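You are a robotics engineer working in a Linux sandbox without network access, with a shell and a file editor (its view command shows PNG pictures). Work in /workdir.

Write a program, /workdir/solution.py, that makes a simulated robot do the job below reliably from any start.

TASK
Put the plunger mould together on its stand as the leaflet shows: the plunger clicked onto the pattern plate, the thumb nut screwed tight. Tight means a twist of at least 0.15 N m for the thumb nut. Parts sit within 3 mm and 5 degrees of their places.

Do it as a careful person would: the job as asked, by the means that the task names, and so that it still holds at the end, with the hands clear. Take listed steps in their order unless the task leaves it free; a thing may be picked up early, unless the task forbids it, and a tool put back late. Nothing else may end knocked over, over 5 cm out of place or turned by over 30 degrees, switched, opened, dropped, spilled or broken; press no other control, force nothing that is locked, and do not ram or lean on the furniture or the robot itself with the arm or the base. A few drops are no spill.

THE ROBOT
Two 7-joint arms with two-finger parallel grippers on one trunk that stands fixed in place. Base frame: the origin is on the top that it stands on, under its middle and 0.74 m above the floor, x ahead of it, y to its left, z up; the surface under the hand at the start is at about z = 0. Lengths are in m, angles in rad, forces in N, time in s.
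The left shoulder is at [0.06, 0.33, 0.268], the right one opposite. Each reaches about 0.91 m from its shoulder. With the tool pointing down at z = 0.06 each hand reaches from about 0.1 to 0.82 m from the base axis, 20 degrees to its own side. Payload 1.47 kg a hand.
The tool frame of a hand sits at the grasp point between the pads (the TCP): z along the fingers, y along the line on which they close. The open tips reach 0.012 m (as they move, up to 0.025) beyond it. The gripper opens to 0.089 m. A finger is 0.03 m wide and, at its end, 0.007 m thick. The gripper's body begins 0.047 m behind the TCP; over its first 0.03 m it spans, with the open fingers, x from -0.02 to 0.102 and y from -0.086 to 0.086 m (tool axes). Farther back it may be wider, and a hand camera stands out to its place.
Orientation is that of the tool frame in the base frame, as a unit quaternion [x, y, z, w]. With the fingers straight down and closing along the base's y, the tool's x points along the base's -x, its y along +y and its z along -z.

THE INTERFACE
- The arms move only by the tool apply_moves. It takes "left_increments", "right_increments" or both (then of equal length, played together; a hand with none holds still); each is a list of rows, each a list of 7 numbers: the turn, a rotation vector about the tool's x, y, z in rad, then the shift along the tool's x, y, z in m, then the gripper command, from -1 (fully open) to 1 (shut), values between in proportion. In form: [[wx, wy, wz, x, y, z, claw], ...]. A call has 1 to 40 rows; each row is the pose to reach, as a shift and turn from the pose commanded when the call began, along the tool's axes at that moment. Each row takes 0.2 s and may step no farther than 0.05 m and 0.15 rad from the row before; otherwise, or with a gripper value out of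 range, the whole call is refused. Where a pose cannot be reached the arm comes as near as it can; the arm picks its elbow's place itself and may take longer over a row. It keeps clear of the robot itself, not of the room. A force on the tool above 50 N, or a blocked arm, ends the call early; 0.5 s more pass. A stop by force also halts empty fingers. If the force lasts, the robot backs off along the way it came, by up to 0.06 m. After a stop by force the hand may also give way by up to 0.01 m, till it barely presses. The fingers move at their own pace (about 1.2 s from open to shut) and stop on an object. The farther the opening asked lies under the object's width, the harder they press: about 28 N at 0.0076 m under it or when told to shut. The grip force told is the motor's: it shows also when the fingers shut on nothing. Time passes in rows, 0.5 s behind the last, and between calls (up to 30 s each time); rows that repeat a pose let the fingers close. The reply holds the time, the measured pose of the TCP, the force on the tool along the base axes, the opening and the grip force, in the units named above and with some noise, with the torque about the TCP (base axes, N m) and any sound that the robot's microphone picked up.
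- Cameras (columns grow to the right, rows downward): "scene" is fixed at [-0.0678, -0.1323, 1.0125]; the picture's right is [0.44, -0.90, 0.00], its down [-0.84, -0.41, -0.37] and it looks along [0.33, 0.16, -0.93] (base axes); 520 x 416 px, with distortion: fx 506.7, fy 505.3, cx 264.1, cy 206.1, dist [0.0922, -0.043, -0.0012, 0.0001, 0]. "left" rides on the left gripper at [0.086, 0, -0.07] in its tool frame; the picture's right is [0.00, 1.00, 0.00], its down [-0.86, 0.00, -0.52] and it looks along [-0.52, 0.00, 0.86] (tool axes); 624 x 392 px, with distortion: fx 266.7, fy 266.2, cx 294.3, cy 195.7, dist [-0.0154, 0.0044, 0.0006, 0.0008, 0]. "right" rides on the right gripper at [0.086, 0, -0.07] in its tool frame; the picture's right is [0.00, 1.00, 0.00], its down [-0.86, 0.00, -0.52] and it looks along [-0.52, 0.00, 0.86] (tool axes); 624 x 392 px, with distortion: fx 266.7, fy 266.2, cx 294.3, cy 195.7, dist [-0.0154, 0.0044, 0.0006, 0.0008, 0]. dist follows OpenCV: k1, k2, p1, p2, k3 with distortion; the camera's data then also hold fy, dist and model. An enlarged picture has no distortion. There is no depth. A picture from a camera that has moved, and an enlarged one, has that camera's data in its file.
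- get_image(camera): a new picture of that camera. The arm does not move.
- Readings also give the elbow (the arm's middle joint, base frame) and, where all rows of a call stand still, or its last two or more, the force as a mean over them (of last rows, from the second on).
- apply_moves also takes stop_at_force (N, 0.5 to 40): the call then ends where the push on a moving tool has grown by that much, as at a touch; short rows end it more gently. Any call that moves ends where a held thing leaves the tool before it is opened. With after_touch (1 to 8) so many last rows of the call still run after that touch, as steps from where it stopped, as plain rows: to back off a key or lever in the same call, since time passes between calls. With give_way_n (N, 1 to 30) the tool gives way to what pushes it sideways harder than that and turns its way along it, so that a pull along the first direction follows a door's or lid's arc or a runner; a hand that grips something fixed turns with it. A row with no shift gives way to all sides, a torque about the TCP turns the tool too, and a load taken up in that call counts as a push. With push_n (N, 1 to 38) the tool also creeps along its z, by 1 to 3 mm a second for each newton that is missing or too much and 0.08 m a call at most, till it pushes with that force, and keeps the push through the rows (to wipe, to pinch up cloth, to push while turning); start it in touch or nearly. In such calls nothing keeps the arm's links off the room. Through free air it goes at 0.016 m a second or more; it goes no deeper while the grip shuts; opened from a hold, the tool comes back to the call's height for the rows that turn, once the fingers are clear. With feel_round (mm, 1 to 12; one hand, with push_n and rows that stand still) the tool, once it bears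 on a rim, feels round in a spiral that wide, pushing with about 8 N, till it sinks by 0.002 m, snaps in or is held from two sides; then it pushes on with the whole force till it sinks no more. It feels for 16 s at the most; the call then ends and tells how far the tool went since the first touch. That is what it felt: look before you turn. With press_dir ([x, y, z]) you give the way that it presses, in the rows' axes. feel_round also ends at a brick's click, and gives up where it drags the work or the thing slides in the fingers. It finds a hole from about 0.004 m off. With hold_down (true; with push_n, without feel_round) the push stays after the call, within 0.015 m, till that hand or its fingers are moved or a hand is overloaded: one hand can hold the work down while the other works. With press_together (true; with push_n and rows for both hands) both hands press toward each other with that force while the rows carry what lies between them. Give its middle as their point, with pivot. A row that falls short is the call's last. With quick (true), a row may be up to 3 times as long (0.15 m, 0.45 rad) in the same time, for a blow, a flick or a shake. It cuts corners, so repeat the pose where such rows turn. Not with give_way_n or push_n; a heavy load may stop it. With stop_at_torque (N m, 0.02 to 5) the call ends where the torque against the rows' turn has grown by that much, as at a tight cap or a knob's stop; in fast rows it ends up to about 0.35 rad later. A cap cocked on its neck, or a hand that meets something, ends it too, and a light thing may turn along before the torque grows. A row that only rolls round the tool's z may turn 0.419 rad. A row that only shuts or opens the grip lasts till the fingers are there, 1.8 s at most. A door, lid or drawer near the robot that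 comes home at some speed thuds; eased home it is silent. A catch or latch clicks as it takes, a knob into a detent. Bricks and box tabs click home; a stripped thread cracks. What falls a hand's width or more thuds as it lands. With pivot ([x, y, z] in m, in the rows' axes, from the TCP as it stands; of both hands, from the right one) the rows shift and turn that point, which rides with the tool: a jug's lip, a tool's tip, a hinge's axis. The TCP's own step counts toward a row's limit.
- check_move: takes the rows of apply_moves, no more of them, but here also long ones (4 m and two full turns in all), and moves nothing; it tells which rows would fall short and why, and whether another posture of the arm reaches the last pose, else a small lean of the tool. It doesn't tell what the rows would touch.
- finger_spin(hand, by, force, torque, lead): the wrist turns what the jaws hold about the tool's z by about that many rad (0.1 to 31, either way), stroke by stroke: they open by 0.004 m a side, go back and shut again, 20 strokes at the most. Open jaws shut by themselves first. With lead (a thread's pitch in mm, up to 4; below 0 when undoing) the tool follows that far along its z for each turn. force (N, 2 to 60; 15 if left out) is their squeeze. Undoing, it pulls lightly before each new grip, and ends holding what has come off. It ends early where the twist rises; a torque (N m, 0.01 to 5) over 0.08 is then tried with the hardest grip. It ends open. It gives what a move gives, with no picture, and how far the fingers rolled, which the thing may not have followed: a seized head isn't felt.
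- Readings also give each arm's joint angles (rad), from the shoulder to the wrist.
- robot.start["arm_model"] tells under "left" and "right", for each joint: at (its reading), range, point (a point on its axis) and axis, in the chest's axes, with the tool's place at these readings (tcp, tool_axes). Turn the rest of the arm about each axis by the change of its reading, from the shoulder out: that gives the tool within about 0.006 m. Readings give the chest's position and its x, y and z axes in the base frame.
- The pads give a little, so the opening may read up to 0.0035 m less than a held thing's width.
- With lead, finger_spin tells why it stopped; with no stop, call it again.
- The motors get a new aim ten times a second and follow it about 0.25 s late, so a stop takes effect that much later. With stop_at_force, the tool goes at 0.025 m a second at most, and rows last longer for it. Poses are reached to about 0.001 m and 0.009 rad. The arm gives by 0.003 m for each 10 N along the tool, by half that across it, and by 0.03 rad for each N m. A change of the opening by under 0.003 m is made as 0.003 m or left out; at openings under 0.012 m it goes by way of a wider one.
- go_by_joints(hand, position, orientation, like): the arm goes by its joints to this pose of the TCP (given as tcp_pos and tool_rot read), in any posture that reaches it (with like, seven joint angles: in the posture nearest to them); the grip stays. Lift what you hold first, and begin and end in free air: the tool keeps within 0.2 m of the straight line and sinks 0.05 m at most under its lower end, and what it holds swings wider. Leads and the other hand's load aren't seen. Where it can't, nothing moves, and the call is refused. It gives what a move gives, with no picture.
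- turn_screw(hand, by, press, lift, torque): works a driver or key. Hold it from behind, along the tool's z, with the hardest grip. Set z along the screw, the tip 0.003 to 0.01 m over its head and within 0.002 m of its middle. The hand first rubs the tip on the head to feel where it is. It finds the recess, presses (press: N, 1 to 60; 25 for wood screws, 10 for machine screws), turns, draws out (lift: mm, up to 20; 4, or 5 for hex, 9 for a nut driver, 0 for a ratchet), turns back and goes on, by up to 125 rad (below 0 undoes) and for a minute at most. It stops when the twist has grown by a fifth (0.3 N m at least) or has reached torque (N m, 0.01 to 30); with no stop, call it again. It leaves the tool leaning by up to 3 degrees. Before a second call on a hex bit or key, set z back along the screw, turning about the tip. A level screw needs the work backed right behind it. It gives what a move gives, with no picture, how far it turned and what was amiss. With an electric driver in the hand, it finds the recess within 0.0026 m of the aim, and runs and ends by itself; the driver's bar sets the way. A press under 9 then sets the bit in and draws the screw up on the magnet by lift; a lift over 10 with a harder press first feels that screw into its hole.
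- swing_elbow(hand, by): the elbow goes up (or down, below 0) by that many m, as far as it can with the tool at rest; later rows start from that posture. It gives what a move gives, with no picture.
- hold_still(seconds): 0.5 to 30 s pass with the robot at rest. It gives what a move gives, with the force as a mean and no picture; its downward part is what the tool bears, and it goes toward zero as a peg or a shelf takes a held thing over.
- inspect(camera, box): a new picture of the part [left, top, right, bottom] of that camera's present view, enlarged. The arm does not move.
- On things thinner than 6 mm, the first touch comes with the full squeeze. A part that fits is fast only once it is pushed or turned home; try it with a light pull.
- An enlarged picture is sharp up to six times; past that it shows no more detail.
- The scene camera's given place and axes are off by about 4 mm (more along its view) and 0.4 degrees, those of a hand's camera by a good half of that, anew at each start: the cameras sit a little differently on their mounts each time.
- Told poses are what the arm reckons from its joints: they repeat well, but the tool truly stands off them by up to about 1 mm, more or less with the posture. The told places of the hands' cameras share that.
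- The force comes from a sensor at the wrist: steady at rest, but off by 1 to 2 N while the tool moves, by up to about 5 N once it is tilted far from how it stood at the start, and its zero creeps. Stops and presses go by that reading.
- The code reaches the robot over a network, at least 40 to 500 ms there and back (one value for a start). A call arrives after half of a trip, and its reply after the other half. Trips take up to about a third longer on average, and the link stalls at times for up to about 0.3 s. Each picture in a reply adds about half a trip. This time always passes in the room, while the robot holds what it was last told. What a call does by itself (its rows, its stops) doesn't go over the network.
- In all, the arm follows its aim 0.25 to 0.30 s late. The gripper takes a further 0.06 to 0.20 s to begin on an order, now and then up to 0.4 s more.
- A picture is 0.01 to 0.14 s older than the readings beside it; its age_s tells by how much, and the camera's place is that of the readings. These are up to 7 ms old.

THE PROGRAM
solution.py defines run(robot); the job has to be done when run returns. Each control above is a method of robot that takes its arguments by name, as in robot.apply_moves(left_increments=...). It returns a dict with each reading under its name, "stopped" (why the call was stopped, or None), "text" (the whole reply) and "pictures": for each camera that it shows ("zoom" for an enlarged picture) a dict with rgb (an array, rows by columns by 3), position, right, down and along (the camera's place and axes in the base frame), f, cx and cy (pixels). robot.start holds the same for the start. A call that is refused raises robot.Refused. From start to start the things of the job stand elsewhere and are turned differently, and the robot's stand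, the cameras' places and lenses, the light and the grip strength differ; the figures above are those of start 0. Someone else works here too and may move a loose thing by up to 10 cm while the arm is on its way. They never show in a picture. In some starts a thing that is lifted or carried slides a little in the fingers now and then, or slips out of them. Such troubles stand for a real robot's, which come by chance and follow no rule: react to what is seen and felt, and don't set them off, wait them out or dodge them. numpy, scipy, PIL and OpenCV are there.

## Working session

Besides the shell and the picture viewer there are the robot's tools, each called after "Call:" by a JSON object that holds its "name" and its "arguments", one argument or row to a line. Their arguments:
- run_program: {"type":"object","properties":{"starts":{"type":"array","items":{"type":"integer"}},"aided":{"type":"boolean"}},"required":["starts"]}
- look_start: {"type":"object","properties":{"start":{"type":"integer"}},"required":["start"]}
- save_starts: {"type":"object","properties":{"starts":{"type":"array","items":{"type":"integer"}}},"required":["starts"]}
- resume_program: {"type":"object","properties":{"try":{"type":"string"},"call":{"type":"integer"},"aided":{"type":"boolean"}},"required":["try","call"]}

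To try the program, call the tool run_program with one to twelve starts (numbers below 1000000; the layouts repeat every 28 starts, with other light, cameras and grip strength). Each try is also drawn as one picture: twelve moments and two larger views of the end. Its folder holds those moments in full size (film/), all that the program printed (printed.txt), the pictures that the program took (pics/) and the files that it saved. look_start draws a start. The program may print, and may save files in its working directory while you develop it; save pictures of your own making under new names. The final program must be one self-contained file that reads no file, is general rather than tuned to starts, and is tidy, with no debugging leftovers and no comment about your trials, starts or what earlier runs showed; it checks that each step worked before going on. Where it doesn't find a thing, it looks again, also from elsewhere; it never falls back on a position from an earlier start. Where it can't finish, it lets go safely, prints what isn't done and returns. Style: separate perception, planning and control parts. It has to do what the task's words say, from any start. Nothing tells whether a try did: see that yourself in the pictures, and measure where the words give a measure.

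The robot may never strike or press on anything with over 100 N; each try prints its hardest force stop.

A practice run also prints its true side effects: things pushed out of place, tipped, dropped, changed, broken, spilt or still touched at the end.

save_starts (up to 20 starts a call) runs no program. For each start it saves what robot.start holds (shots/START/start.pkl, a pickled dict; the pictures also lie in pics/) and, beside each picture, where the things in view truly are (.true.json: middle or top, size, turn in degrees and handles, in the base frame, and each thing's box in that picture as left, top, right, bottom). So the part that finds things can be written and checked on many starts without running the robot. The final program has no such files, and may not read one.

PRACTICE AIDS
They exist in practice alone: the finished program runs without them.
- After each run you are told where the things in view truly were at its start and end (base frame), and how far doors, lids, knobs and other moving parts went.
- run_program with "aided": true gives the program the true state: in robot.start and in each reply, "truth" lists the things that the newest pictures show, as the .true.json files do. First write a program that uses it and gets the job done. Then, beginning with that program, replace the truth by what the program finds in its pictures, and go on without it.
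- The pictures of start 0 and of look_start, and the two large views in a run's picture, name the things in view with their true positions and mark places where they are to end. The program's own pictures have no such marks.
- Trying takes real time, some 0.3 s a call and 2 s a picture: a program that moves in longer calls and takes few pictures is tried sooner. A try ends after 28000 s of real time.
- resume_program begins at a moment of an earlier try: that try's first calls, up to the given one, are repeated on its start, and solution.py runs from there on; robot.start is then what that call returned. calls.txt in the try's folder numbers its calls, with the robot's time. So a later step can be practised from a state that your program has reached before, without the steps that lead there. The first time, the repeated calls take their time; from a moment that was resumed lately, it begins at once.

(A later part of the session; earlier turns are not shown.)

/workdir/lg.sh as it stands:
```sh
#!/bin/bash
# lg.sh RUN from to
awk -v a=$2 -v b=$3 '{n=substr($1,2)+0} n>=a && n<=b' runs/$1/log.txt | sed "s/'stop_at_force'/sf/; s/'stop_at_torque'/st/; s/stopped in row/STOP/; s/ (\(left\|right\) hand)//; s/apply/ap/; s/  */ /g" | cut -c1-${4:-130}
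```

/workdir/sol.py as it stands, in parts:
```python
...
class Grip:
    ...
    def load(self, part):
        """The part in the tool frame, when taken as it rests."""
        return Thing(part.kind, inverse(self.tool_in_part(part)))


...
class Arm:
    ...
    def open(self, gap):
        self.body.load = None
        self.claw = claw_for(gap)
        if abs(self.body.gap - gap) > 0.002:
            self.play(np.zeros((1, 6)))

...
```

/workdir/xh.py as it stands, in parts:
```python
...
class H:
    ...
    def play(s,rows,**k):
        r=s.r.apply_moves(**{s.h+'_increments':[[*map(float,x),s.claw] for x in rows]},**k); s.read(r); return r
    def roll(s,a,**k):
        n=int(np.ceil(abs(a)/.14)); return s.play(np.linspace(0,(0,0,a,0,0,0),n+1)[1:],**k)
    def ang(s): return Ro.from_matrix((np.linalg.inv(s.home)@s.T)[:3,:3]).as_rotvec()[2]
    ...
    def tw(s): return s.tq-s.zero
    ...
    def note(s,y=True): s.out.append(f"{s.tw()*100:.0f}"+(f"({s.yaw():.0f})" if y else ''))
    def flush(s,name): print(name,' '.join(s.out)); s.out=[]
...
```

```bash
cd /workdir; cat src/20_see.py src/25_fit.py
```

```text
# =============================================================================
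# Perception: finding the table, the leaflet and the things
# =============================================================================

# Colours as (log red/green, log blue/green), counted from the table's, and how far they stray.
CHROMA = {"pink": (.70, .64, .30), "yellow": (.10, -.70, .18), "green": (-.81, -.15, .25),
          "wood": (.125, -.15, .09), "neutral": (-.11, .21, .10)}
CELL = 0.005
# A hand's camera in its tool frame, as drawn: x to the picture's right, y down the picture, z along the view.
CAMERA = pose(np.transpose([Y, unit(np.array([-.85587, 0, -.51719])), unit(np.array([-.51719, 0, .85587]))]), (0.0857, 0, -0.07))


class Picture:
    """A picture with its lens, taken by a camera at a pose."""

    def __init__(self, data, camera):
        self.rgb = data["rgb"]
        self.height, self.width = self.rgb.shape[:2]
        self.position, self.axes = place_of(camera), camera[:3, :3].T
        self.focal = np.array([data["f"], data.get("fy", data["f"])])
        self.centre = np.array([data["cx"], data["cy"]])
        self.distortion = np.array(data.get("dist", np.zeros(5)), float)

    def depth(self, points):
        return (points - self.position) @ self.axes[2]

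    def project(self, points):
        """Pixels (column, row) of points; those beside or behind the camera come out far off."""
        local = (points - self.position) @ self.axes.T
        xy = np.clip(local[..., :2] / np.maximum(local[..., 2:], 1e-3), -8, 8)
        k1, k2, p1, p2, k3 = self.distortion
        x, y = np.moveaxis(np.clip(xy, -1.5, 1.5), -1, 0)
        r2 = x * x + y * y
        bend = r2 * (k1 + r2 * (k2 + r2 * k3))
        extra = np.stack([x * bend + 2 * p1 * x * y + p2 * (r2 + 2 * x * x),
                          y * bend + 2 * p2 * x * y + p1 * (r2 + 2 * y * y)], -1)
        return (xy + extra) * self.focal + self.centre

    def inside(self, pixels, border=0):
        return np.all((pixels >= border) & (pixels <= np.array([self.width, self.height]) - 1 - border), -1)

    def ray(self, pixel):
        xy = cv2.undistortPoints(np.reshape((pixel - self.centre) / self.focal, (1, 1, 2)), np.eye(3), self.distortion)
        return np.append(xy, 1) @ self.axes

    def at_height(self, pixel, height):
        ray = self.ray(pixel)
        return self.position + ray * (height - self.position[2]) / min(ray[2], -1e-3)

    def log_colour(self, blur):
        return np.log(cv2.GaussianBlur(self.rgb.astype(np.float32), (0, 0), blur) + 3)


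def sample(image, pixels, outside=0.0):
    """The image's values at the pixels (rows, columns, 2)."""
    return cv2.remap(image, pixels.astype(np.float32), None, cv2.INTER_LINEAR, borderValue=(outside,) * 4)


def paint(mask, clouds, origin=0):
    """Fill the convex hull of each cloud of pixels."""
    for cloud in clouds:
        corners = np.round(np.clip(cloud - origin, -5000, 5000) * 16).astype(np.int32)
        cv2.fillConvexPoly(mask, cv2.convexHull(corners), 1, shift=4)
    return mask


def ball_clouds(picture, centres, radii):
    """The outlines of balls in a picture."""
    sight = unit(centres - picture.position)
    ahead = (sight @ picture.axes[2] > 0.3) & (picture.depth(centres) > 1.2 * radii)
    across = unit(np.cross(sight, picture.axes[1]))
    rim = circle(1, 0, 12)[:, :2] @ np.stack([across, np.cross(sight, across)], 1)
    return picture.project((centres[:, None] + radii[:, None, None] * rim)[ahead])


def table_colour(picture):
    """The commonest (chroma, chroma, log brightness) of a picture on the table ahead of the robot."""
    x, y = np.meshgrid(np.arange(0.1, 0.45, CELL), np.arange(-0.3, 0.4, CELL))
    colour = sample(picture.log_colour(1.5), picture.project(np.stack([x, y, 0 * x], -1)), np.nan).reshape(-1, 3)
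    colour = colour[np.isfinite(colour).all(1) & (colour[:, 1] > 3.6)]
    return np.c_[colour[:, 0] - colour[:, 1], colour[:, 2] - colour[:, 1], colour[:, 1]]


def white_balance(pictures):
    """The table's colour as one camera sees it: the yellower of the two commonest hues, the other being grey."""
    colours = np.concatenate([table_colour(picture) for picture in pictures])
    guesses = colours[::max(1, len(colours) // 300)]
    near = norm(colours[None, ::5, :2] - guesses[:, None, :2]) < 0.05
    greyer = norm(colours[None, ::5, :2] - guesses[:, None, :2] - CHROMA["neutral"][:2]) < 0.05
    best = guesses[np.argmax(near.sum(1) + np.minimum(greyer.sum(1), 20 * near.sum(1)))]
    return np.median(colours[norm(colours[:, :2] - best[:2]) < 0.06], 0)


def colour_masks(picture, balance):
    """The pixels of each colour."""
    colour = picture.log_colour(0.7)
    chroma = colour[..., ::2] - colour[..., 1:2] - balance[:2]
    light = colour[..., 1] - balance[2]
    masks = {}
    for name, (a, b, stray) in CHROMA.items():
        share = chroma @ np.array([a, b]) / (a * a + b * b)
        masks[name] = (share > (0.38 if name == "neutral" else 0.5)) & (share < 2.3) & (norm(chroma - share[..., None] * (a, b)) < stray)
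    masks["table"] = (norm(chroma) < 0.09) & (light > -1.0)
    masks["floor"] = (chroma @ unit(np.array(CHROMA["neutral"][:2])) > 0.42) & (chroma[..., 0] < -0.2) & (light > -1.0)
    dark = (light < -0.55) & (chroma[..., 1] > 0.08) & ~masks["pink"] & ~masks["green"]
    masks["dark or wood"] = dark | masks["wood"]
    masks["grey"] = masks["neutral"] & (light > -0.8)
    return masks


def colour_share(picture, balance, part):
    """How much of a part's outline in a picture has the part's colour."""
    outline = paint(np.zeros(picture.rgb.shape[:2], np.uint8), [picture.project(piece) for piece in part.pieces(part.kind.coloured)]) > 0
    return np.sum(colour_masks(picture, balance)[part.kind.colour] & outline) / max(outline.sum(), 1)


def has_colour(picture, balance, part):
    """Whether a picture has a part's colour where that would be. Grey tells nothing."""
    return part.kind.colour == "grey" or colour_share(picture, balance, part) > 0.25


class View:
    """A hand camera's whole picture, sorted into colours, with the robot left out."""

    def __init__(self, picture, balance, robot_balls):
        self.picture = picture
        self.hidden = paint(np.zeros(picture.rgb.shape[:2], np.uint8), ball_clouds(picture, *robot_balls)) > 0
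        self.hidden[-picture.height // 10:] = True
        self.masks = {name: mask & ~self.hidden for name, mask in colour_masks(picture, balance).items()}

    def shows(self, name, points):
        """Whether the picture has a colour where the points (rows, columns, 3) would be."""
        return sample(self.masks[name].view(np.uint8), self.picture.project(points)) > 0

    def covered_by(self, clouds, border):
        """The pixels that convex bodies cover, and a border round them."""
        pixels = [self.picture.project(cloud) for cloud in clouds if self.picture.depth(cloud).max() > 0.02]
        mask = paint(np.zeros(self.hidden.shape, np.uint8), pixels)
        return cv2.dilate(mask, np.ones((2 * border + 1,) * 2, np.uint8)) > 0


@dataclass(frozen=True)
class Table:
    """The table's edges (outward normal, distance, whether a wall stands there) and the leaflet's easel."""
    edges: tuple
    easel: np.ndarray

    def beyond(self, points):
        """How far points lie beyond the nearest edge; below zero on the table."""
        return np.max([points @ normal - distance for normal, distance, _ in self.edges], 0)

    def easel_corners(self):
        return carry(self.easel, [(back, side * EASEL_WIDTH / 2, height) for back, height in EASEL for side in (-1, 1)])

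    def easel_distance(self, points):
        local = (points - place_of(self.easel)) @ self.easel[:3, :3]
        normals = unit(np.diff(EASEL, axis=0)[:, ::-1] * (-1, 1))
        outside = np.max(local[..., ::2] @ normals.T - np.sum(EASEL[:-1] * normals, 1), -1)
        beside = np.abs(local[..., 1]) - EASEL_WIDTH / 2
        return np.where((outside > 0) & (beside > 0), np.hypot(outside, beside), np.maximum(outside, beside))


def find_table(views):
    """The table's rectangle, which of its edges have a wall, and the easel on it."""
    x, y = np.meshgrid(np.arange(-0.8, 1.3, CELL), np.arange(-1.2, 1.2, CELL))
    ground = np.stack([x, y, 0 * x], -1)
    top = np.any([view.shows("table", ground) for view in views], 0)
    solid = cv2.morphologyEx(top.view(np.uint8), cv2.MORPH_OPEN, np.ones((7, 7), np.uint8))
    count, labels, stats, _ = cv2.connectedComponentsWithStats(solid)
    if count < 2:
        raise Trouble("the table is not in view")
    cells = ground[labels == 1 + np.argmax(stats[1:, cv2.CC_STAT_AREA])]
    angle = np.radians(cv2.minAreaRect(cells[:, :2].astype(np.float32))[2])
    edges = []
    for quarter in range(4):
        normal, along = heading(angle + quarter * np.pi / 2), heading(angle + (quarter + 1) * np.pi / 2)
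        distance = np.quantile(cells @ normal, 0.998)
        strip = (np.linspace((cells @ along).min(), (cells @ along).max(), 80)[:, None, None] * along
                 + (distance + np.linspace(0.03, 0.15, 8))[:, None] * normal)
        open_room = sum(view.shows(name, strip).sum() for view in views for name in ("floor", "green"))
        wall = sum(view.shows("grey", strip).sum() for view in views)
        edges.append((normal, distance, open_room < 0.2 * wall + 20))
    off_table = Table(tuple(edges), None).beyond(ground) > 0
    return Table(tuple(edges), find_easel(views, ground[::2, ::2], top[::2, ::2], off_table[::2, ::2]))


def find_easel(views, ground, top, off_table):
    """The easel's pose: in the middle of its front edge, with x toward its back."""
    half = EASEL_WIDTH / 2
    offsets = ground[:51, :51] - ground[25, 25]
    guesses = []
    for yaw in np.radians(np.arange(0, 360, 5)):
        back, side = offsets @ heading(yaw), np.abs(offsets @ heading(yaw + np.pi / 2))
        under, before = [(side < half) & (back > low) & (back < high) for low, high in ((0, 0.1), (-0.03, 0))]
        score = (cv2.filter2D((~top & ~off_table).astype(np.float32), -1, under / under.sum())
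                 + cv2.filter2D(top.astype(np.float32), -1, before / before.sum()))
        guesses.append((score.max(), *ground[np.unravel_index(score.argmax(), score.shape)][:2], yaw))

    face = lambda side, share: (share * EASEL[1, 0], side, share * EASEL[1, 1])
    rim = [(side * half, share, side, 0) for side in (-1, 1) for share in np.linspace(0.03, 0.6, 12)]
    rim += [(side, 0, 0, -1) for side in np.linspace(-half, half, 16)]
    inner = np.array([face(s - step * ds, share - 3.4 * step * dh) for s, share, ds, dh in rim for step in (.003, .009, .02, .04)])
    outer = np.array([np.add(face(s, share), (step * dh, step * ds, 0)) for s, share, ds, dh in rim for step in (.003, .009, .02, .04)])

    def fit(guess):
        frame = shift([*guess[:2], 0]) @ turn(Z * guess[2])
        seen = sum(view.shows("table", carry(frame, np.stack([outer, inner]))).sum(1) for view in views)
        return seen[0] - 2.0 * seen[1], frame

    best = max((np.array(guess[1:]) for guess in sorted(guesses)[-6:]), key=lambda guess: fit(guess)[0])
    for step in (0.03, 0.02, 0.02, 0.01, 0.01, 0.005, 0.005, 0.002):
        near = [best + step * (a * heading(best[2]) / 2 + b * heading(best[2] + np.pi / 2) + 3 * c * Z)
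                for a, b, c in itertools.product((0, -1, 1), repeat=3)]
        best = max(near, key=lambda guess: fit(guess)[0])
    return fit(best)[1]


class Search:
    """Looks for things in views by laying their outlines over the patches of their colour."""

    def __init__(self, views, table):
        self.views, self.table = views, table
        self.blind, self.off_table = [], []
        for view in views:
            self.blind.append(view.hidden | view.covered_by([table.easel_corners()], 4))
            columns, rows = np.meshgrid(np.arange(view.picture.width), np.arange(view.picture.height))
            rays = np.dstack([(np.dstack([columns, rows]) - view.picture.centre) / view.picture.focal, 1 + 0 * rows]) @ view.picture.axes
            ground = view.picture.position - rays * view.picture.position[2] / np.minimum(rays[..., 2:], -1e-3)
            self.off_table.append(table.beyond(ground) > -0.012)

    def explain(self, things):
        """Leave out of further searches what these things cover."""
        for blind, view in zip(self.blind, self.views):
            blind |= view.covered_by([piece for thing in things for piece in thing.pieces()], 1)

    def evidence(self, index, colours):
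        """+1 where a view has one of the colours, -1 where it has none, 0 where it cannot tell."""
        mask = np.any([self.views[index].masks[colour] for colour in colours], 0).view(np.uint8)
        mask = cv2.morphologyEx(mask, cv2.MORPH_CLOSE, np.ones((3, 3), np.uint8))
        blind = self.blind[index] | (self.off_table[index] & bool(set(colours) - {"yellow", "pink"}))
        return np.where(blind, 0, 2.0 * mask - 1).astype(np.float32)

    @staticmethod
    def match(picture, evidence, things, reach):
        """Slide the things' outline by up to reach (m). Gives (agreement, share in view, pixels, the things there)."""
        pieces = [piece for thing in things for piece in thing.pieces(thing.kind.coloured)]
        middle = pieces[0].mean(0)
        spot = picture.project(middle)
        if min(picture.depth(piece).min() for piece in pieces) < 0.04 or not picture.inside(spot):
            return 0.0, 0.0, 0, things
        clouds = [picture.project(piece) for piece in pieces]
        low, high = np.concatenate(clouds).min(0), np.concatenate(clouds).max(0)
        scale = max(1.0, (high - low).max() / 70)
        rim = max(2, round(0.1 * (high - low).min() / scale))
        slide = int(np.ceil(reach * picture.focal[0] / picture.depth(middle) / scale))
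        origin = low / scale - rim - 1
        size = np.ceil((high - low) / scale).astype(int) + 2 * rim + 3
        inner = paint(np.zeros(size[::-1] * 3, np.uint8), [(cloud / scale - origin) * 3 + 1 for cloud in clouds])
        inner = cv2.resize(inner.astype(np.float32), size, interpolation=cv2.INTER_AREA)
        outer = cv2.dilate(inner, np.ones((2 * rim + 1,) * 2)) - inner
        window = cv2.warpAffine(evidence, np.c_[scale * np.eye(2), (origin - slide) * scale], size + 2 * slide,
                                flags=cv2.INTER_LINEAR | cv2.WARP_INVERSE_MAP)
        weights = inner / inner.sum() - outer / outer.sum()
        _, best, _, (column, row) = cv2.minMaxLoc(cv2.matchTemplate(window, weights, cv2.TM_CCORR))
        seen = np.abs(window[row:row + size[1], column:column + size[0]]) > 0.01
        moved = picture.at_height(spot + (np.array([column, row]) - slide) * scale, middle[2]) - middle
        return (best / max(np.sum(np.abs(weights) * seen), 0.5), np.sum(inner * seen) / inner.sum(),
                inner.sum() * scale ** 2, [thing.moved(shift(moved)) for thing in things])

    def proposals(self, picture, evidence, kind, riders):
        """For each patch of the right colour and size, the best fit in each way of resting."""
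        _, _, stats, centres = cv2.connectedComponentsWithStats((evidence > 0).view(np.uint8))
        for area, centre in zip(stats[1:, cv2.CC_STAT_AREA], centres[1:]):
            for tilt in kind.tilts:
                def lay(xy, yaw):
                    frame = kind.resting(xy, yaw, tilt)
                    return [Thing(kind, frame)] + [rider.moved(frame) for rider in riders]

                def fit(yaw, xy):
                    middle = np.mean([piece.mean(0) for piece in lay((0, 0), yaw)[0].pieces(kind.coloured)], 0)
                    xy = (picture.at_height(centre, middle[2]) - middle)[:2] if xy is None else xy
                    return (*self.match(picture, evidence, lay(xy, yaw), 0.3 * size), yaw)

                size = max(2 * kind.radius, kind.height, *(rider.middle[2] for rider in riders))
                spot = picture.at_height(centre, kind.height / 2)
                pixels = 2 * kind.radius * kind.height * (picture.focal[0] / norm(spot - picture.position)) ** 2
                if area < max(12, 0.1 * pixels) or self.table.beyond(spot) > 0.03:
                    continue
                turns = tilt not in (UPRIGHT, UPSIDE_DOWN) or kind.sides
                merit = lambda found: found[0] * np.sqrt(found[1])
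                best = max((fit(yaw, None) for yaw in np.radians(np.arange(0, 360, 20) if turns else [0])), key=merit)
                if best[0] > 0.25:
                    for step in (0.17, 0.08, 0.04) if turns else (0,):
                        best = max((fit(best[4] + change, best[3][0].middle) for change in {0, -step, step}), key=merit)
                    if best[0] > 0.45 and best[1] > 0.3:
                        yield best[3]

    def find(self, kind, riders=(), expected=None):
        """The thing of this kind that the views bear out best, or None. Riders sit on it, given in its frame."""
        colours = {kind.colour} | {rider.kind.colour for rider in riders}
        views = [(view.picture, self.evidence(index, colours)) for index, view in enumerate(self.views)]
        best_support, best = 0.0, None
        tried = []
        for things in (found for view in views for found in self.proposals(*view, kind, riders)):
            if any(np.allclose(things[0].frame[:3, 2:], other[:3, 2:], atol=0.003) for other in tried):
                continue
            tried.append(things[0].frame)
            fits = [self.match(*view, things, 0.008) for view in views]
            weights = [share ** 2 * min(1.0, np.sqrt(pixels) / 20) for _, share, pixels, _ in fits]
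            support = sum(weight * (fit[0] - 0.55) for weight, fit in zip(weights, fits))
            if expected is not None and norm(things[0].middle - expected.middle) < 0.015 and abs(things[0].tilt - expected.tilt) < 0.3:
                support += 0.08
            if support > max(best_support, 0.04) and self.table.beyond(things[0].middle) < 0:
                trust = [fit[1] ** 2 * fit[2] * max(fit[0] - 0.45, 0) ** 2 for fit in fits]
                middle = np.average([fit[3][0].middle for fit in fits], 0, trust)
                best_support, best = support, things[0].moved(shift(middle - things[0].middle))
        return best



def find_things(views, table, known, riders):
    """The things by their kind, where the views show them or else as known. The riders sit on the stand, in its frame."""
    search, found = Search(views, table), {}
    for kind in (TUB, STAND, BLOCK, PLATE, NUT, COLLAR, PLUNGER, HANDLE, BARREL, SPRING):
        if not any(rider.kind is kind for rider in riders):
            thing = search.find(kind, riders if kind is STAND else (), known.get(kind)) or known.get(kind)
            if thing:
                found[kind] = thing
                search.explain([thing] + [rider.moved(thing.frame) for rider in riders if kind is STAND])
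    return found

# =============================================================================
# Perception: measuring close up, by fitting edges
# =============================================================================

def along_polygon(corners, spacing=0.0012):
    """Points on a closed polygon's sides, and the sides' directions."""
    sides = [(np.linspace(a, b, 2 * int(np.clip(norm(b - a) / spacing, 1, 30)) + 1)[1::2], unit(b - a))
             for a, b in zip(corners, np.roll(corners, -1, 0))]
    return np.concatenate([points for points, _ in sides]), np.concatenate([way + 0 * points for points, way in sides])


def edges_of(thing, eye):
    """Points on a thing's edges and on its outline from the eye, with the edges' directions."""
    kind = thing.kind
    eye = (eye - place_of(thing.frame)) @ thing.frame[:3, :3]
    rings = [kind.ring(*corner) for corner in kind.outline]
    polygons = [ring for ring, corner in zip(rings, kind.outline_mm) if corner not in kind.blunt_mm] + kind.holes()
    for (low, high), corner in zip(itertools.pairwise(rings), kind.outline_mm):
        if high[0, 2] - low[0, 2] > 0.005 and corner not in kind.blunt_mm:
            aside = np.arctan2(np.cross(eye, low - eye)[:, 2], -(low - eye)[:, :2] @ eye[:2])
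            polygons += [np.array([low[i], high[i]]) for i in (range(4) if kind.sides else (aside.argmin(), aside.argmax()))]
    found = [along_polygon(polygon) if len(polygon) > 2 else [half[:len(half) // 2] for half in along_polygon(polygon)]
             for polygon in polygons]
    points, ways = (np.concatenate(column) for column in zip(*found))
    return carry(thing.frame, points), ways @ thing.frame[:3, :3].T


def unobstructed(points, eye, things):
    """Which points the eye sees past the things."""
    rays = points[:, None] + unit(eye - points)[:, None] * np.r_[0.0005, 0.001, np.arange(0.002, 0.15, 0.002)][:, None]
    return ~np.any([thing.contains(rays, 0.00015).any(1) for thing in things] + [points[:, 2] < -0.004], 0)


def finger_blocks(tool, gap):
    """The fingers as things, a little oversize."""
    finger = Kind("finger", "", ((20, 0), (20, 70)), sides=(0.017, 0.008))
    return [Thing(finger, tool @ shift([0, side * (gap / 2 + 0.0072), finger_reach(gap) - 0.069])) for side in (-1, 1)]


class Slopes:
    """How fast a picture's colours change, across any direction."""

    def __init__(self, picture, gaps=0):
        """Gaps up to so many pixels wide, as between a spring's turns, are filled in, and count as a colour of their own."""
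        self.picture = picture
        colour, roughness = picture.log_colour(0.9), []
        if gaps:
            disc = cv2.getStructuringElement(cv2.MORPH_ELLIPSE, (int(gaps) | 1,) * 2)
            filled, worn = (cv2.morphologyEx(colour, way, disc) for way in (cv2.MORPH_CLOSE, cv2.MORPH_OPEN))
            rough = cv2.morphologyEx(np.minimum((filled - worn).mean(-1), 0.35), cv2.MORPH_CLOSE, disc)
            colour, roughness = cv2.GaussianBlur(filled, (0, 0), 0.7), [cv2.GaussianBlur(rough, (0, 0), 1)]
        channels = np.dstack([colour.mean(-1), colour[..., 0] - colour[..., 1], colour[..., 2] - colour[..., 1], *roughness])
        self.down, self.right = (np.ascontiguousarray(slope) for slope in np.gradient(channels, axis=(0, 1)))

    def across(self, pixels, normals):
        """The slope at pixels (n, k, 2) along their normals (n, 2)."""
        return norm(sample(self.right, pixels) * normals[:, None, :1] + sample(self.down, pixels) * normals[:, None, 1:])

    def lay(self, points, ways):
        """The pixels of edge points, and the edges' normals there."""
        pixels = self.picture.project(points)
        return pixels, unit(self.picture.project(points + 1e-4 * ways) - pixels)[:, ::-1] * (1, -1)

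    def best_slide(self, points, ways, reach):
        """The shift in pixels, up to reach, that lays most points on edges, and how well."""
        pixels, normals = self.lay(points, ways)
        best = np.zeros(2)
        for span, step, stride in ((reach, 2, max(1, len(points) // 150)), (2, 1, 1)):
            slides = best + np.array(list(itertools.product(np.arange(-(span // step), span // step + 1) * step, repeat=2)))
            slope = self.across(pixels[::stride, None] + slides, normals[::stride])
            merit = (slope ** 2 / (slope ** 2 + 0.02 ** 2)).mean(0)
            best = slides[merit.argmax()]
        return merit.max(), best

    def nearest(self, pixels, normals, reach):
        """For each point, how far along its normal the likeliest edge lies, and that edge's slope."""
        offsets = np.arange(-2 * reach, 2 * reach + 0.1, 0.5)
        slope = self.across(pixels[:, None] + offsets[:, None] * normals[:, None], normals)
        before, here, after = slope[:, :-2], slope[:, 1:-1], slope[:, 2:]
        merit = (here >= before) * (here > after) * here / (here + 0.02) * np.exp(-0.5 * (offsets[1:-1] / reach) ** 2)
        peak = np.arange(len(pixels)), merit.argmax(1)
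        fraction = 0.5 * (before - after)[peak] / np.minimum((before - 2 * here + after)[peak], -1e-9)
        return offsets[1:-1][peak[1]] + 0.5 * np.clip(fraction, -1, 1), here[peak] * (merit[peak] > 0)


def fit_edges(slopes, model, pivot, doubts, reach, starts=np.zeros((1, 6))):
    """The motion that lays a model on a picture's edges, and the share of its edges that are then found.

    The model gives its visible edge points for a motion. The pivot is a frame, and doubts says how far the model
    may have shifted along (m) and turned about (rad) its axes. The search goes reach (m) sideways from each start.
    """
    picture = slopes.picture
    reach = int(reach * picture.focal[0] / picture.depth(place_of(pivot))) + 1

    def motion(state):
        return pivot @ shift(state[:3]) @ turn(state[3:]) @ inverse(pivot)

    def visible(state, border):
        points, ways = model(motion(state))
        keep = picture.inside(picture.project(points), border) & (norm(np.cross(ways, unit(points - picture.position))) > 0.1)
        return points[keep], ways[keep]

    def refined(state, start, points, normals, offsets, weights):
        here = picture.project(points)
        back = carry(inverse(motion(state)), points)
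        rates = np.array([np.sum((picture.project(carry(motion(state + step), back)) - here) * normals, 1) / 1e-5
                          for step in 1e-5 * np.eye(6)]).T
        weights = weights * min(1.0, 60 / max(weights.sum(), 1))
        prior = 1 / np.maximum(doubts, 1e-6) ** 2
        return state + np.linalg.solve(rates.T * weights @ rates + np.diag(prior), rates.T * weights @ offsets - prior * (state - start))

    tries = []
    for start in starts:
        points, ways = visible(start, 0)
        if len(points) > 15:
            tries.append((*slopes.best_slide(points, ways, reach), start, points, ways))
    if not tries:
        return np.eye(4), 0.0
    _, slide, start, points, ways = max(tries, key=lambda found: found[0])
    normals = slopes.lay(points, ways)[1]
    state = refined(start, start, points, normals, normals @ slide, np.ones(len(points)))
    for window in (4, 3, 3, 2, 1.5, 1.5):
        points, ways = visible(state, 4)
        if len(points) < 15:
            return np.eye(4), 0.0
        pixels, normals = slopes.lay(points, ways)
        offsets, slope = slopes.nearest(pixels, normals, window)
        weights = slope ** 2 / (slope ** 2 + 0.012 ** 2) / (1 + (offsets / (0.6 * window)) ** 2)
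        state = refined(state, start, points, normals, offsets, weights)
    return motion(state), np.mean((np.abs(offsets) < 1.6) & (slope > 0.008))


def measure(picture, things, blockers, pivot, doubts, reach, starts=np.zeros((1, 6))):
    """The motion that brings things, as one body, to where a close picture shows them; and how well they fit."""
    def model(motion):
        moved = [thing.moved(motion) for thing in things]
        points, ways = (np.concatenate(column) for column in zip(*(edges_of(thing, picture.position) for thing in moved)))
        keep = unobstructed(points, picture.position, moved + blockers)
        return points[keep], ways[keep]

    gaps = 0.0035 * picture.focal[0] / picture.depth(things[0].middle) if things[0].kind is SPRING else 0
    return fit_edges(Slopes(picture, gaps), model, pivot, np.asarray(doubts), reach, starts)
```

```bash
cd /workdir; sed -i 's/n=int(np.ceil(abs(a)\/.14)); return/n=int(np.ceil(abs(a)\/.41)); return/' xh.py; cat xh.py > solution.py; cat >> solution.py <<'E'
def regrip(s,a=0,fix=False):
    s.claw=1-2*.042/.089; s.play(np.zeros((1,6)))
    s.roll(a-s.ang() or 1e-3)
    if fix:
        D=np.linalg.inv(s.T)@s.home; s.play([[0,0,0,*D[:3,3]]])
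    s.zero=s.tq; s.claw=1; s.play(np.zeros((1,6))); s.out.append(f'|z{s.T[2,3]*1000:.0f}')
def snug(a,push,pre=True):
    for k in range(9):
        if push and pre: a.play(np.zeros((2,6)),push_n=push)
        a.roll(1.57-a.ang(),**({'push_n':push} if push else {})); a.note(push>0)
        t=a.tw(); regrip(a,0,push>0)
        if t>.08: return
def run(robot):
    a=H(robot,'left'); a.home[2,3]+=.003; regrip(a,0,True); snug(a,0); a.flush('first')
    for p,pre in((3,1),(6,1),(3,0),(12,1)):
        for k in range(3): regrip(a,1.57); a.roll(-1.57); a.note(k>=1)
        snug(a,p,pre); a.flush(f'push {p} {pre}')
E
```

```text
(no output)
```

Call:
{"name": "resume_program", "arguments": {
  "try": "035_start21",
  "call": 612,
  "aided": true
}}

```text
start 21: the program ran to its end; ended at 1167 s after 158 calls; force stops 0; side effects: pm handle is still touched; pm knob is still touched; picture: runs/038_start21/film.png
truly, at the start (base frame, m): mould stand middle [0.216, 0.36, 0.026], turned 90.0 degrees; pattern plate middle [0.228, 0.456, 0.01], turned 173.0 degrees; mould barrel middle [0.04, 0.227, 0.037], turned 175.0 degrees; coil spring middle [0.315, 0.351, 0.023], turned 157.0 degrees; spring collar middle [0.058, -0.082, 0.005], turned 16.0 degrees; cross handle middle [0.256, -0.052, 0.007], turned 20.0 degrees; plunger middle [0.068, 0.549, 0.014], turned 147.0 degrees; thumb nut middle [0.257, 0.259, 0.01], turned 45.0 degrees; leaflet middle [0.511, 0.235, 0.133], turned -89.0 degrees; peg block middle [0.23, 0.09, 0.014], turned -90.0 degrees; sealed corn starch tub middle [0.55, -0.25, 0.064], turned -90.0 degrees
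truly, at the end (base frame, m): mould stand middle [0.258, 0.36, 0.026], turned 90.0 degrees; mould barrel middle [0.258, 0.361, 0.051], turned -158.0 degrees; coil spring middle [0.258, 0.361, 0.111], turned -130.0 degrees; spring collar middle [0.258, 0.361, 0.138], turned 75.0 degrees; cross handle middle [0.258, 0.361, 0.151], turned -94.0 degrees; plunger middle [0.258, 0.361, 0.115], turned 1.0 degrees; thumb nut middle [0.258, 0.361, 0.167], turned 150.0 degrees; peg block middle [0.23, 0.09, 0.014], turned -90.0 degrees; leaflet middle [0.511, 0.235, 0.133], turned -89.0 degrees
first |z189 2 |z188 3 |z189 8 |z189 10 |z188
push 3 1 |z188 -5 |z188 -1(8) |z188 -1(8) 2(-4) |z189 10(-7) |z189
push 6 1 |z189 -3 |z189 -1(8) |z189 -2(8) 3(0) |z189 2(-7) |z189 3(-7) |z189 13(-7) |z188
push 3 0 |z189 -4 |z189 -1(8) |z189 -1(8) 3(-7) |z189 11(-8) |z189
push 12 1 |z189 -1 |z189 -1(8) |z189 -1(8) 3(7) |z189 1(5) |z189 8(5) |z189 14(5) |z189
```

```bash
cd /workdir; ./lg.sh 035_start18 18 31 160 | grep -v go_by; ./lg.sh 035_start18 50 64 160 | grep -v go_by; echo; ./lg.sh 035_start18 346 358 200; echo; grep -n "spring\|STOCK" runs/035_start3/log.txt | cut -c1-170 | head -20
```

```text
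[20 27] STOCK peg block: err 8 true [ 230. -210. 14.] tilt 0;
[20 27] workload [215.7 55.1 26. ] 2.3
[20 27] PLAN pattern plate right 12 1.5 0.2 final
[23 47] r ap 1 p [ 387.1 -253.8 360.5] F [-0.1 0.1 0.1] T [-2. -2. 0.] g 62.7
[27 53] resting pattern plate share 0.99 moved [ 0.1 2. -0.1] tilt 0.0 err [-0.2 -0.3 -0.4] truetilt 0
[27 53] colour pattern plate 0.99
[28 56] r ap 2 p [ 42.9 181.7 68.1] F [-0.1 0.1 0. ] T [-1. -2. 2.] g 62.7
[29 59] r ap 11 {sf: 3.0} p [ 44. 180.1 27.4] F [0. 0. 0.2] T [-1. -1. 2.] g 62.7
[30 61] r ap 1 p [ 44.1 180.3 27.5] F [ 0.2 -0.1 0. ] T [1. 2. 2.] g 0.0
[30 61] TROUBLE the fingers missed the pattern plate
[31 62] r ap 1 p [ 43.9 180.4 27.9] F [-0.4 0.3 0.7] T [-4. 4. 2.] g 16.1
[57 106] STOCK peg block: err 8 true [ 230. -210. 14.] tilt 0;
[57 106] PLAN pattern plate right 0 0.9 0.2 final
[58 115] r ap 1 p [ 385.8 -254.5 359.5] F [ 0. 0. -0.2] T [ 0. -2. 0.] g 62.7
[64 123] resting pattern plate share 0.98 moved [1. 3.3 0.4] tilt 0.0 err [0.5 0.5 0.1] truetilt 0
[64 123] colour pattern plate 0.99

[346 650] r ap 1 p [215.1 56.5 183.5] F [-1.7 0.7 2.6] T [ 10. -15. 0.] g 26.4
[347 654] r ap 12 {'push_n': 5, st: 0.2} p [216.5 57.5 183. ] F [0.7 2.5 5.8] T [ 14. -18. 3.] g 26.4
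[348 656] r ap 1 p [216.6 57.6 183. ] F [-1.1 -0.7 1.2] T [ 11. -17. 0.] g 42.0
[349 659] r ap 12 p [214.1 55.6 183.3] F [-1.1 -0.6 1.1] T [ 11. -18. 0.] g 42.0
[350 661] r ap 1 p [214.2 56.2 183.7] F [-0.8 1.8 1.5] T [ 13. -15. 2.] g 26.0
[351 664] r ap 12 {'push_n': 5, st: 0.2} p [215.7 57.4 183.1] F [1.9 3.6 4.4] T [ 20. -20. 4.] g 26.0
[352 666] r ap 1 p [216.3 57.7 183.1] F [-1.2 -0.6 1.1] T [ 9. -18. 0.] g 42.0
[353 669] r ap 12 p [213.4 54.8 182.9] F [-1.1 -0.6 1. ] T [ 10. -17. 0.] g 42.0
[354 671] r ap 1 p [214.1 55.9 183.6] F [0.1 1.8 1.9] T [ 13. -22. 3.] g 26.4
[355 674] r ap 12 {'push_n': 5, st: 0.2} p [215.3 57. 183.4] F [1.5 3.7 5.8] T [ 22. -12. 4.] g 26.4
[356 677] r ap 1 p [215.8 57.5 183.4] F [-1.1 -0.7 0.9] T [ 11. -17. 0.] g 42.5
[357 680] r ap 12 p [212.9 53.9 181.7] F [-0.9 -0.7 0.9] T [ 12. -13. 0.] g 42.5
[357 680] TROUBLE the right arm falls short of a pose
[358 681] r ap 2 p [213.4 53.9 212.4] F [-0.9 -0.6 0.6] T [ 10. -14. -1.] g 42.5

11:[18 22] STOCK
118:[120 205] PLAN spring right -15 0.2 0.6 [ 220. -100.    7.]
138:[140 238] TROUBLE no hand can take the spring
154:[163 270] STOCK peg block: err 8 true [212. 155.  14.] tilt 0;
155:[163 270] TROUBLE no hand can take the spring
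172:[187 305] STOCK peg block: err 8 true [212. 155.  14.] tilt 0;
173:[187 305] PLAN spring left 30 2.3 0.4 [220.    0.   22.5]
179:[194 322] resting spring share 0.68 moved [-0.4 -0.4  0.3] tilt 90.0 err [-1.  -0.1 -0.2] truetilt 90
195:[210 348] PLAN spring right 0 0.3 1.1 final
202:[218 363] resting spring share 0.61 moved [-0.8  1.4 -0.9] tilt 0.5 err [-0.8  0.4 -1.4] truetilt 0
218:[234 392] height spring share 0.79 moved [1.6 2.8 6.7] tilt 0.9 err [1.7 2.7 6.2] truetilt 0
604:[616 913] STOCK peg block: err 8 true [212. 155.  14.] tilt 0;
872:[888 1254] STOCK peg block: err 8 true [212. 155.  14.] tilt 0;
1139:[1159 1594] STOCK peg block: err 8 true [212. 155.  14.] tilt 0;
```

```bash
cd /workdir; cat t_plan.py t_why.py | head -80; ls shots | head -40 | tr '\n' ' '; ls shots/3 shots/3/pics; python - <<'E'
import json,glob
for s in (3,):
    f=glob.glob(f'/workdir/shots/{s}/pics/*scene.true.json')[0]
    for t in json.load(open(f)) if isinstance(json.load(open(f)),list) else json.load(open(f))['things']: print({k:t[k] for k in t if k in('name','centre','yaw','tilt','size','box')})
E
```

```text
from dev import *
W=pickle.load(open('worlds.pkl','rb')); KN={k.name:k for k in NAMES}
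def setup(s):
    st,out=pickle.load(open(f'sv/{s}.pkl','rb')); m=out[-1][2]
    edges,easel,F=W[s]; T={KN[n]:Thing(KN[n],f) for n,f in F.items()}
    w=World(Table(edges,easel),T,{STAND:T.pop(STAND)})
    B={h:Body(Chain(st,h),np.array(m[h+'_joint angles']),.089) for h in HANDS}
    return w,B,Planner(B,w)
def goto(P,B,site):
    o=other(site.hand); msg=''
    for g in P.retreats(o,site.postures):
        if g is B[o].joints: break
        p=P.path(o,g)
        if p is not None: B[o].joints=g; msg+='w'; break
    else: msg+='NOWAY'
    p=P.path(site.hand,site.postures[0]); B[site.hand].joints=site.postures[0]
    return msg+('NOPATH' if p is None else str(len(p)))
def job(s,perturb=None):
    w,B,P=setup(s); t0=time.time(); msg=f'{s}:'
    if perturb: perturb(w)
    f=P.stand_shift()
    if f: msg+=f' STAND{f[1].hand[0]}{f[0].slant}({f[1].cost:.1f}){f[2]}'; w.shift_mould(f[2])
    for k in PARTS:
        for i in range(6):
            try: t=P.transfer(w.loose[k])
            except Trouble as e: msg+=f' !!{e}'; w.loose.pop(k); w.mould[k]=w.seated(k); break
            kk=t.pick.part.kind; b=B[t.pick.hand]; b.gap=t.grip.opening; a=goto(P,B,t.pick); b.load=Thing(kk,inverse(t.pick.poses[-1])@t.pick.part.frame); w.loose.pop(kk); msg+="*"*(kk is not k)
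            a+='/'+goto(P,B,t.drop); b.load=None
            msg+=f" {k.name.split()[-1][:4] if i==0 else '>'}{t.pick.hand[0].upper()}{t.grip.slant}({t.pick.cost:.1f},{t.drop.cost:.1f};{a})"
            if t.final: w.mould[k]=t.drop.part; b.joints=t.drop.postures[3]; break
            w.loose[kk]=t.drop.part
    try:
        h,t=P.tightening(w.mould[HANDLE].yaw); B[t.hand].gap=.042; B[h.hand].gap=.04; a=goto(P,B,t); a+='/'+goto(P,B,h); B[h.hand].joints=h.postures[-1]; B[h.hand].gap=.022; p=P.path(t.hand,t.postures[0])
        msg+=f" hold{h.hand[0].upper()}{np.degrees(angle_between(axis_of(h.poses[-1]),-Z)):.0f}{'u' if h.poses[-1][2,0]>0 else 'd'}({h.cost:.1f},{t.cost:.1f};{a},{'NOPATH' if p is None else len(p)})"
    except Trouble as e: msg+=f' !!{e}'
    print(msg,f'{time.time()-t0:.0f}s',flush=True)
if __name__=='__main__':
    for s in (map(int,sys.argv[1:]) if sys.argv[1:] else range(28)): job(s)
from t_plan import *
import sol
def detail(room,q):
    c,r=room.chain.balls(q[None],room.tool_balls); a,b=room.pairs
    d=(norm(c[:,a]-c[:,b])-r[a]-r[b]-room.pair_berths)[0]; links=np.r_[room.chain.ball_links,np.full(len(room.tool_balls),7)]
    i=d.argmin(); n=len(room.chain.ball_links)
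    out={f'self{links[a[i]]}-{links[b[i]]}.{b[i]-n}':d[i]}
    cm,rm=c[0,room.moving],r[room.moving]
    D=norm(cm[:,None]-room.robot[:,:3])-rm[:,None]-room.robot[:,3]; i,j=np.unravel_index(D.argmin(),D.shape)
    out[f'robot{np.nonzero(room.moving)[0][i]-n}@{np.round(room.robot[j,:3],2)}']=D[i,j]
    out['easel']=(room.table.easel_distance(cm)-rm).min()-.015
    out['edge']=min((dist+(0.01 if w else .2)-cm@nn-rm).min() for nn,dist,w in room.table.edges)
    g=room.gaps(q[None])[:,0]; out['things']=g[0]; out['top']=g[1]+.002; out['slack']=(room.chain.slack(q)-.15)/10
    k=min(out,key=out.get); return out[k],k
def why(s,kind,seat=False):
    w,B,P=setup(s); part=w.loose[kind]
    for k in PARTS[:PARTS.index(kind)]: w.loose.pop(k); w.mould[k]=w.seated(k)
    print('##',s,kind.name,part.middle,np.degrees(part.tilt))
    for h in HANDS:
        for grip in GRIPS[kind]:
            if abs(np.radians(abs(grip.slant))-part.rest)>1.1: continue
            load=grip.load(part); parts=turns_of(part); c=B[h].chain
            lines=np.array([line_to_part(p,p.frame@inverse(load.frame),.03) for p in parts])
            th=[t for t in w.things() if t.kind is not kind]
            res=[]
            for j,ld in((2,None),(0,load)):
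                room=Room(c,w.table,th,grip.opening,ld); i,Q=c.postures(lines[:,j])
                res.append(max((detail(room,q) for q in Q),default=(-1,'noik')))
            if res[0][0]>-.04: print(h,grip.slant,*[f'| {v*1000:.0f} {k}' for v,k in res],'sites',len(P.part_sites(h,parts,load,grip)))
if __name__=='__main__':
    for s,k in((2,PLATE),(10,PLATE),(3,SPRING),(3,NUT),(4,HANDLE),(14,HANDLE),(22,HANDLE),(18,NUT),(19,SPRING),(21,BARREL)): why(s,k)
0 1 10 11 12 13 14 15 16 17 18 19 2 20 21 22 23 24 25 26 27 3 4 5 6 7 8 9 shots/3:
pics
start.pkl

shots/3/pics:
000_left.json
000_left.png
000_left.true.json
000_right.json
000_right.png
000_right.true.json
000_scene.json
000_scene.png
000_scene.true.json
{'name': 'mould stand', 'centre': [0.095, 0.065, 0.026], 'size': [0.09, 0.09, 0.052], 'yaw': -49.0, 'tilt': 0, 'box': [308, 222, 342, 254]}
{'name': 'pattern plate', 'centre': [0.465, 0.365, 0.01], 'size': [0.047, 0.047, 0.019], 'yaw': 132.0, 'tilt': 0, 'box': [95, 289, 128, 309]}
{'name': 'mould barrel', 'centre': [0.399, 0.276, 0.037], 'size': [0.055, 0.055, 0.074], 'yaw': -113.0, 'tilt': 0, 'box': [148, 239, 183, 288]}
{'name': 'coil spring', 'centre': [0.267, 0.164, 0.008], 'size': [0.016, 0.015, 0.045], 'yaw': -62.0, 'tilt': 90, 'box': [234, 253, 258, 263]}
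{'name': 'spring collar', 'centre': [0.483, 0.232, 0.005], 'size': [0.024, 0.024, 0.01], 'yaw': 24.0, 'tilt': 0, 'box': [117, 266, 132, 276]}
{'name': 'cross handle', 'centre': [0.317, 0.231, 0.007], 'size': [0.08, 0.022, 0.014], 'yaw': -57.0, 'tilt': 0, 'box': [202, 259, 233, 281]}
{'name': 'plunger', 'centre': [0.278, 0.38, 0.014], 'size': [0.047, 0.047, 0.11], 'yaw': -80.0, 'tilt': 102, 'box': [197, 275, 271, 308]}
{'name': 'thumb nut', 'centre': [0.157, 0.328, 0.01], 'size': [0.027, 0.027, 0.019], 'yaw': -155.0, 'tilt': 0, 'box': [300, 280, 318, 295]}
{'name': 'leaflet', 'centre': [0.553, 0.088, 0.133], 'size': [0.42, 0.193, 0.265], 'yaw': -131.0, 'tilt': 0, 'box': [-3, 117, 217, 290]}
{'name': 'peg block', 'centre': [0.212, 0.155, 0.014], 'size': [0.06, 0.06, 0.028], 'yaw': -155.0, 'tilt': 0, 'box': [254, 246, 295, 266]}
```

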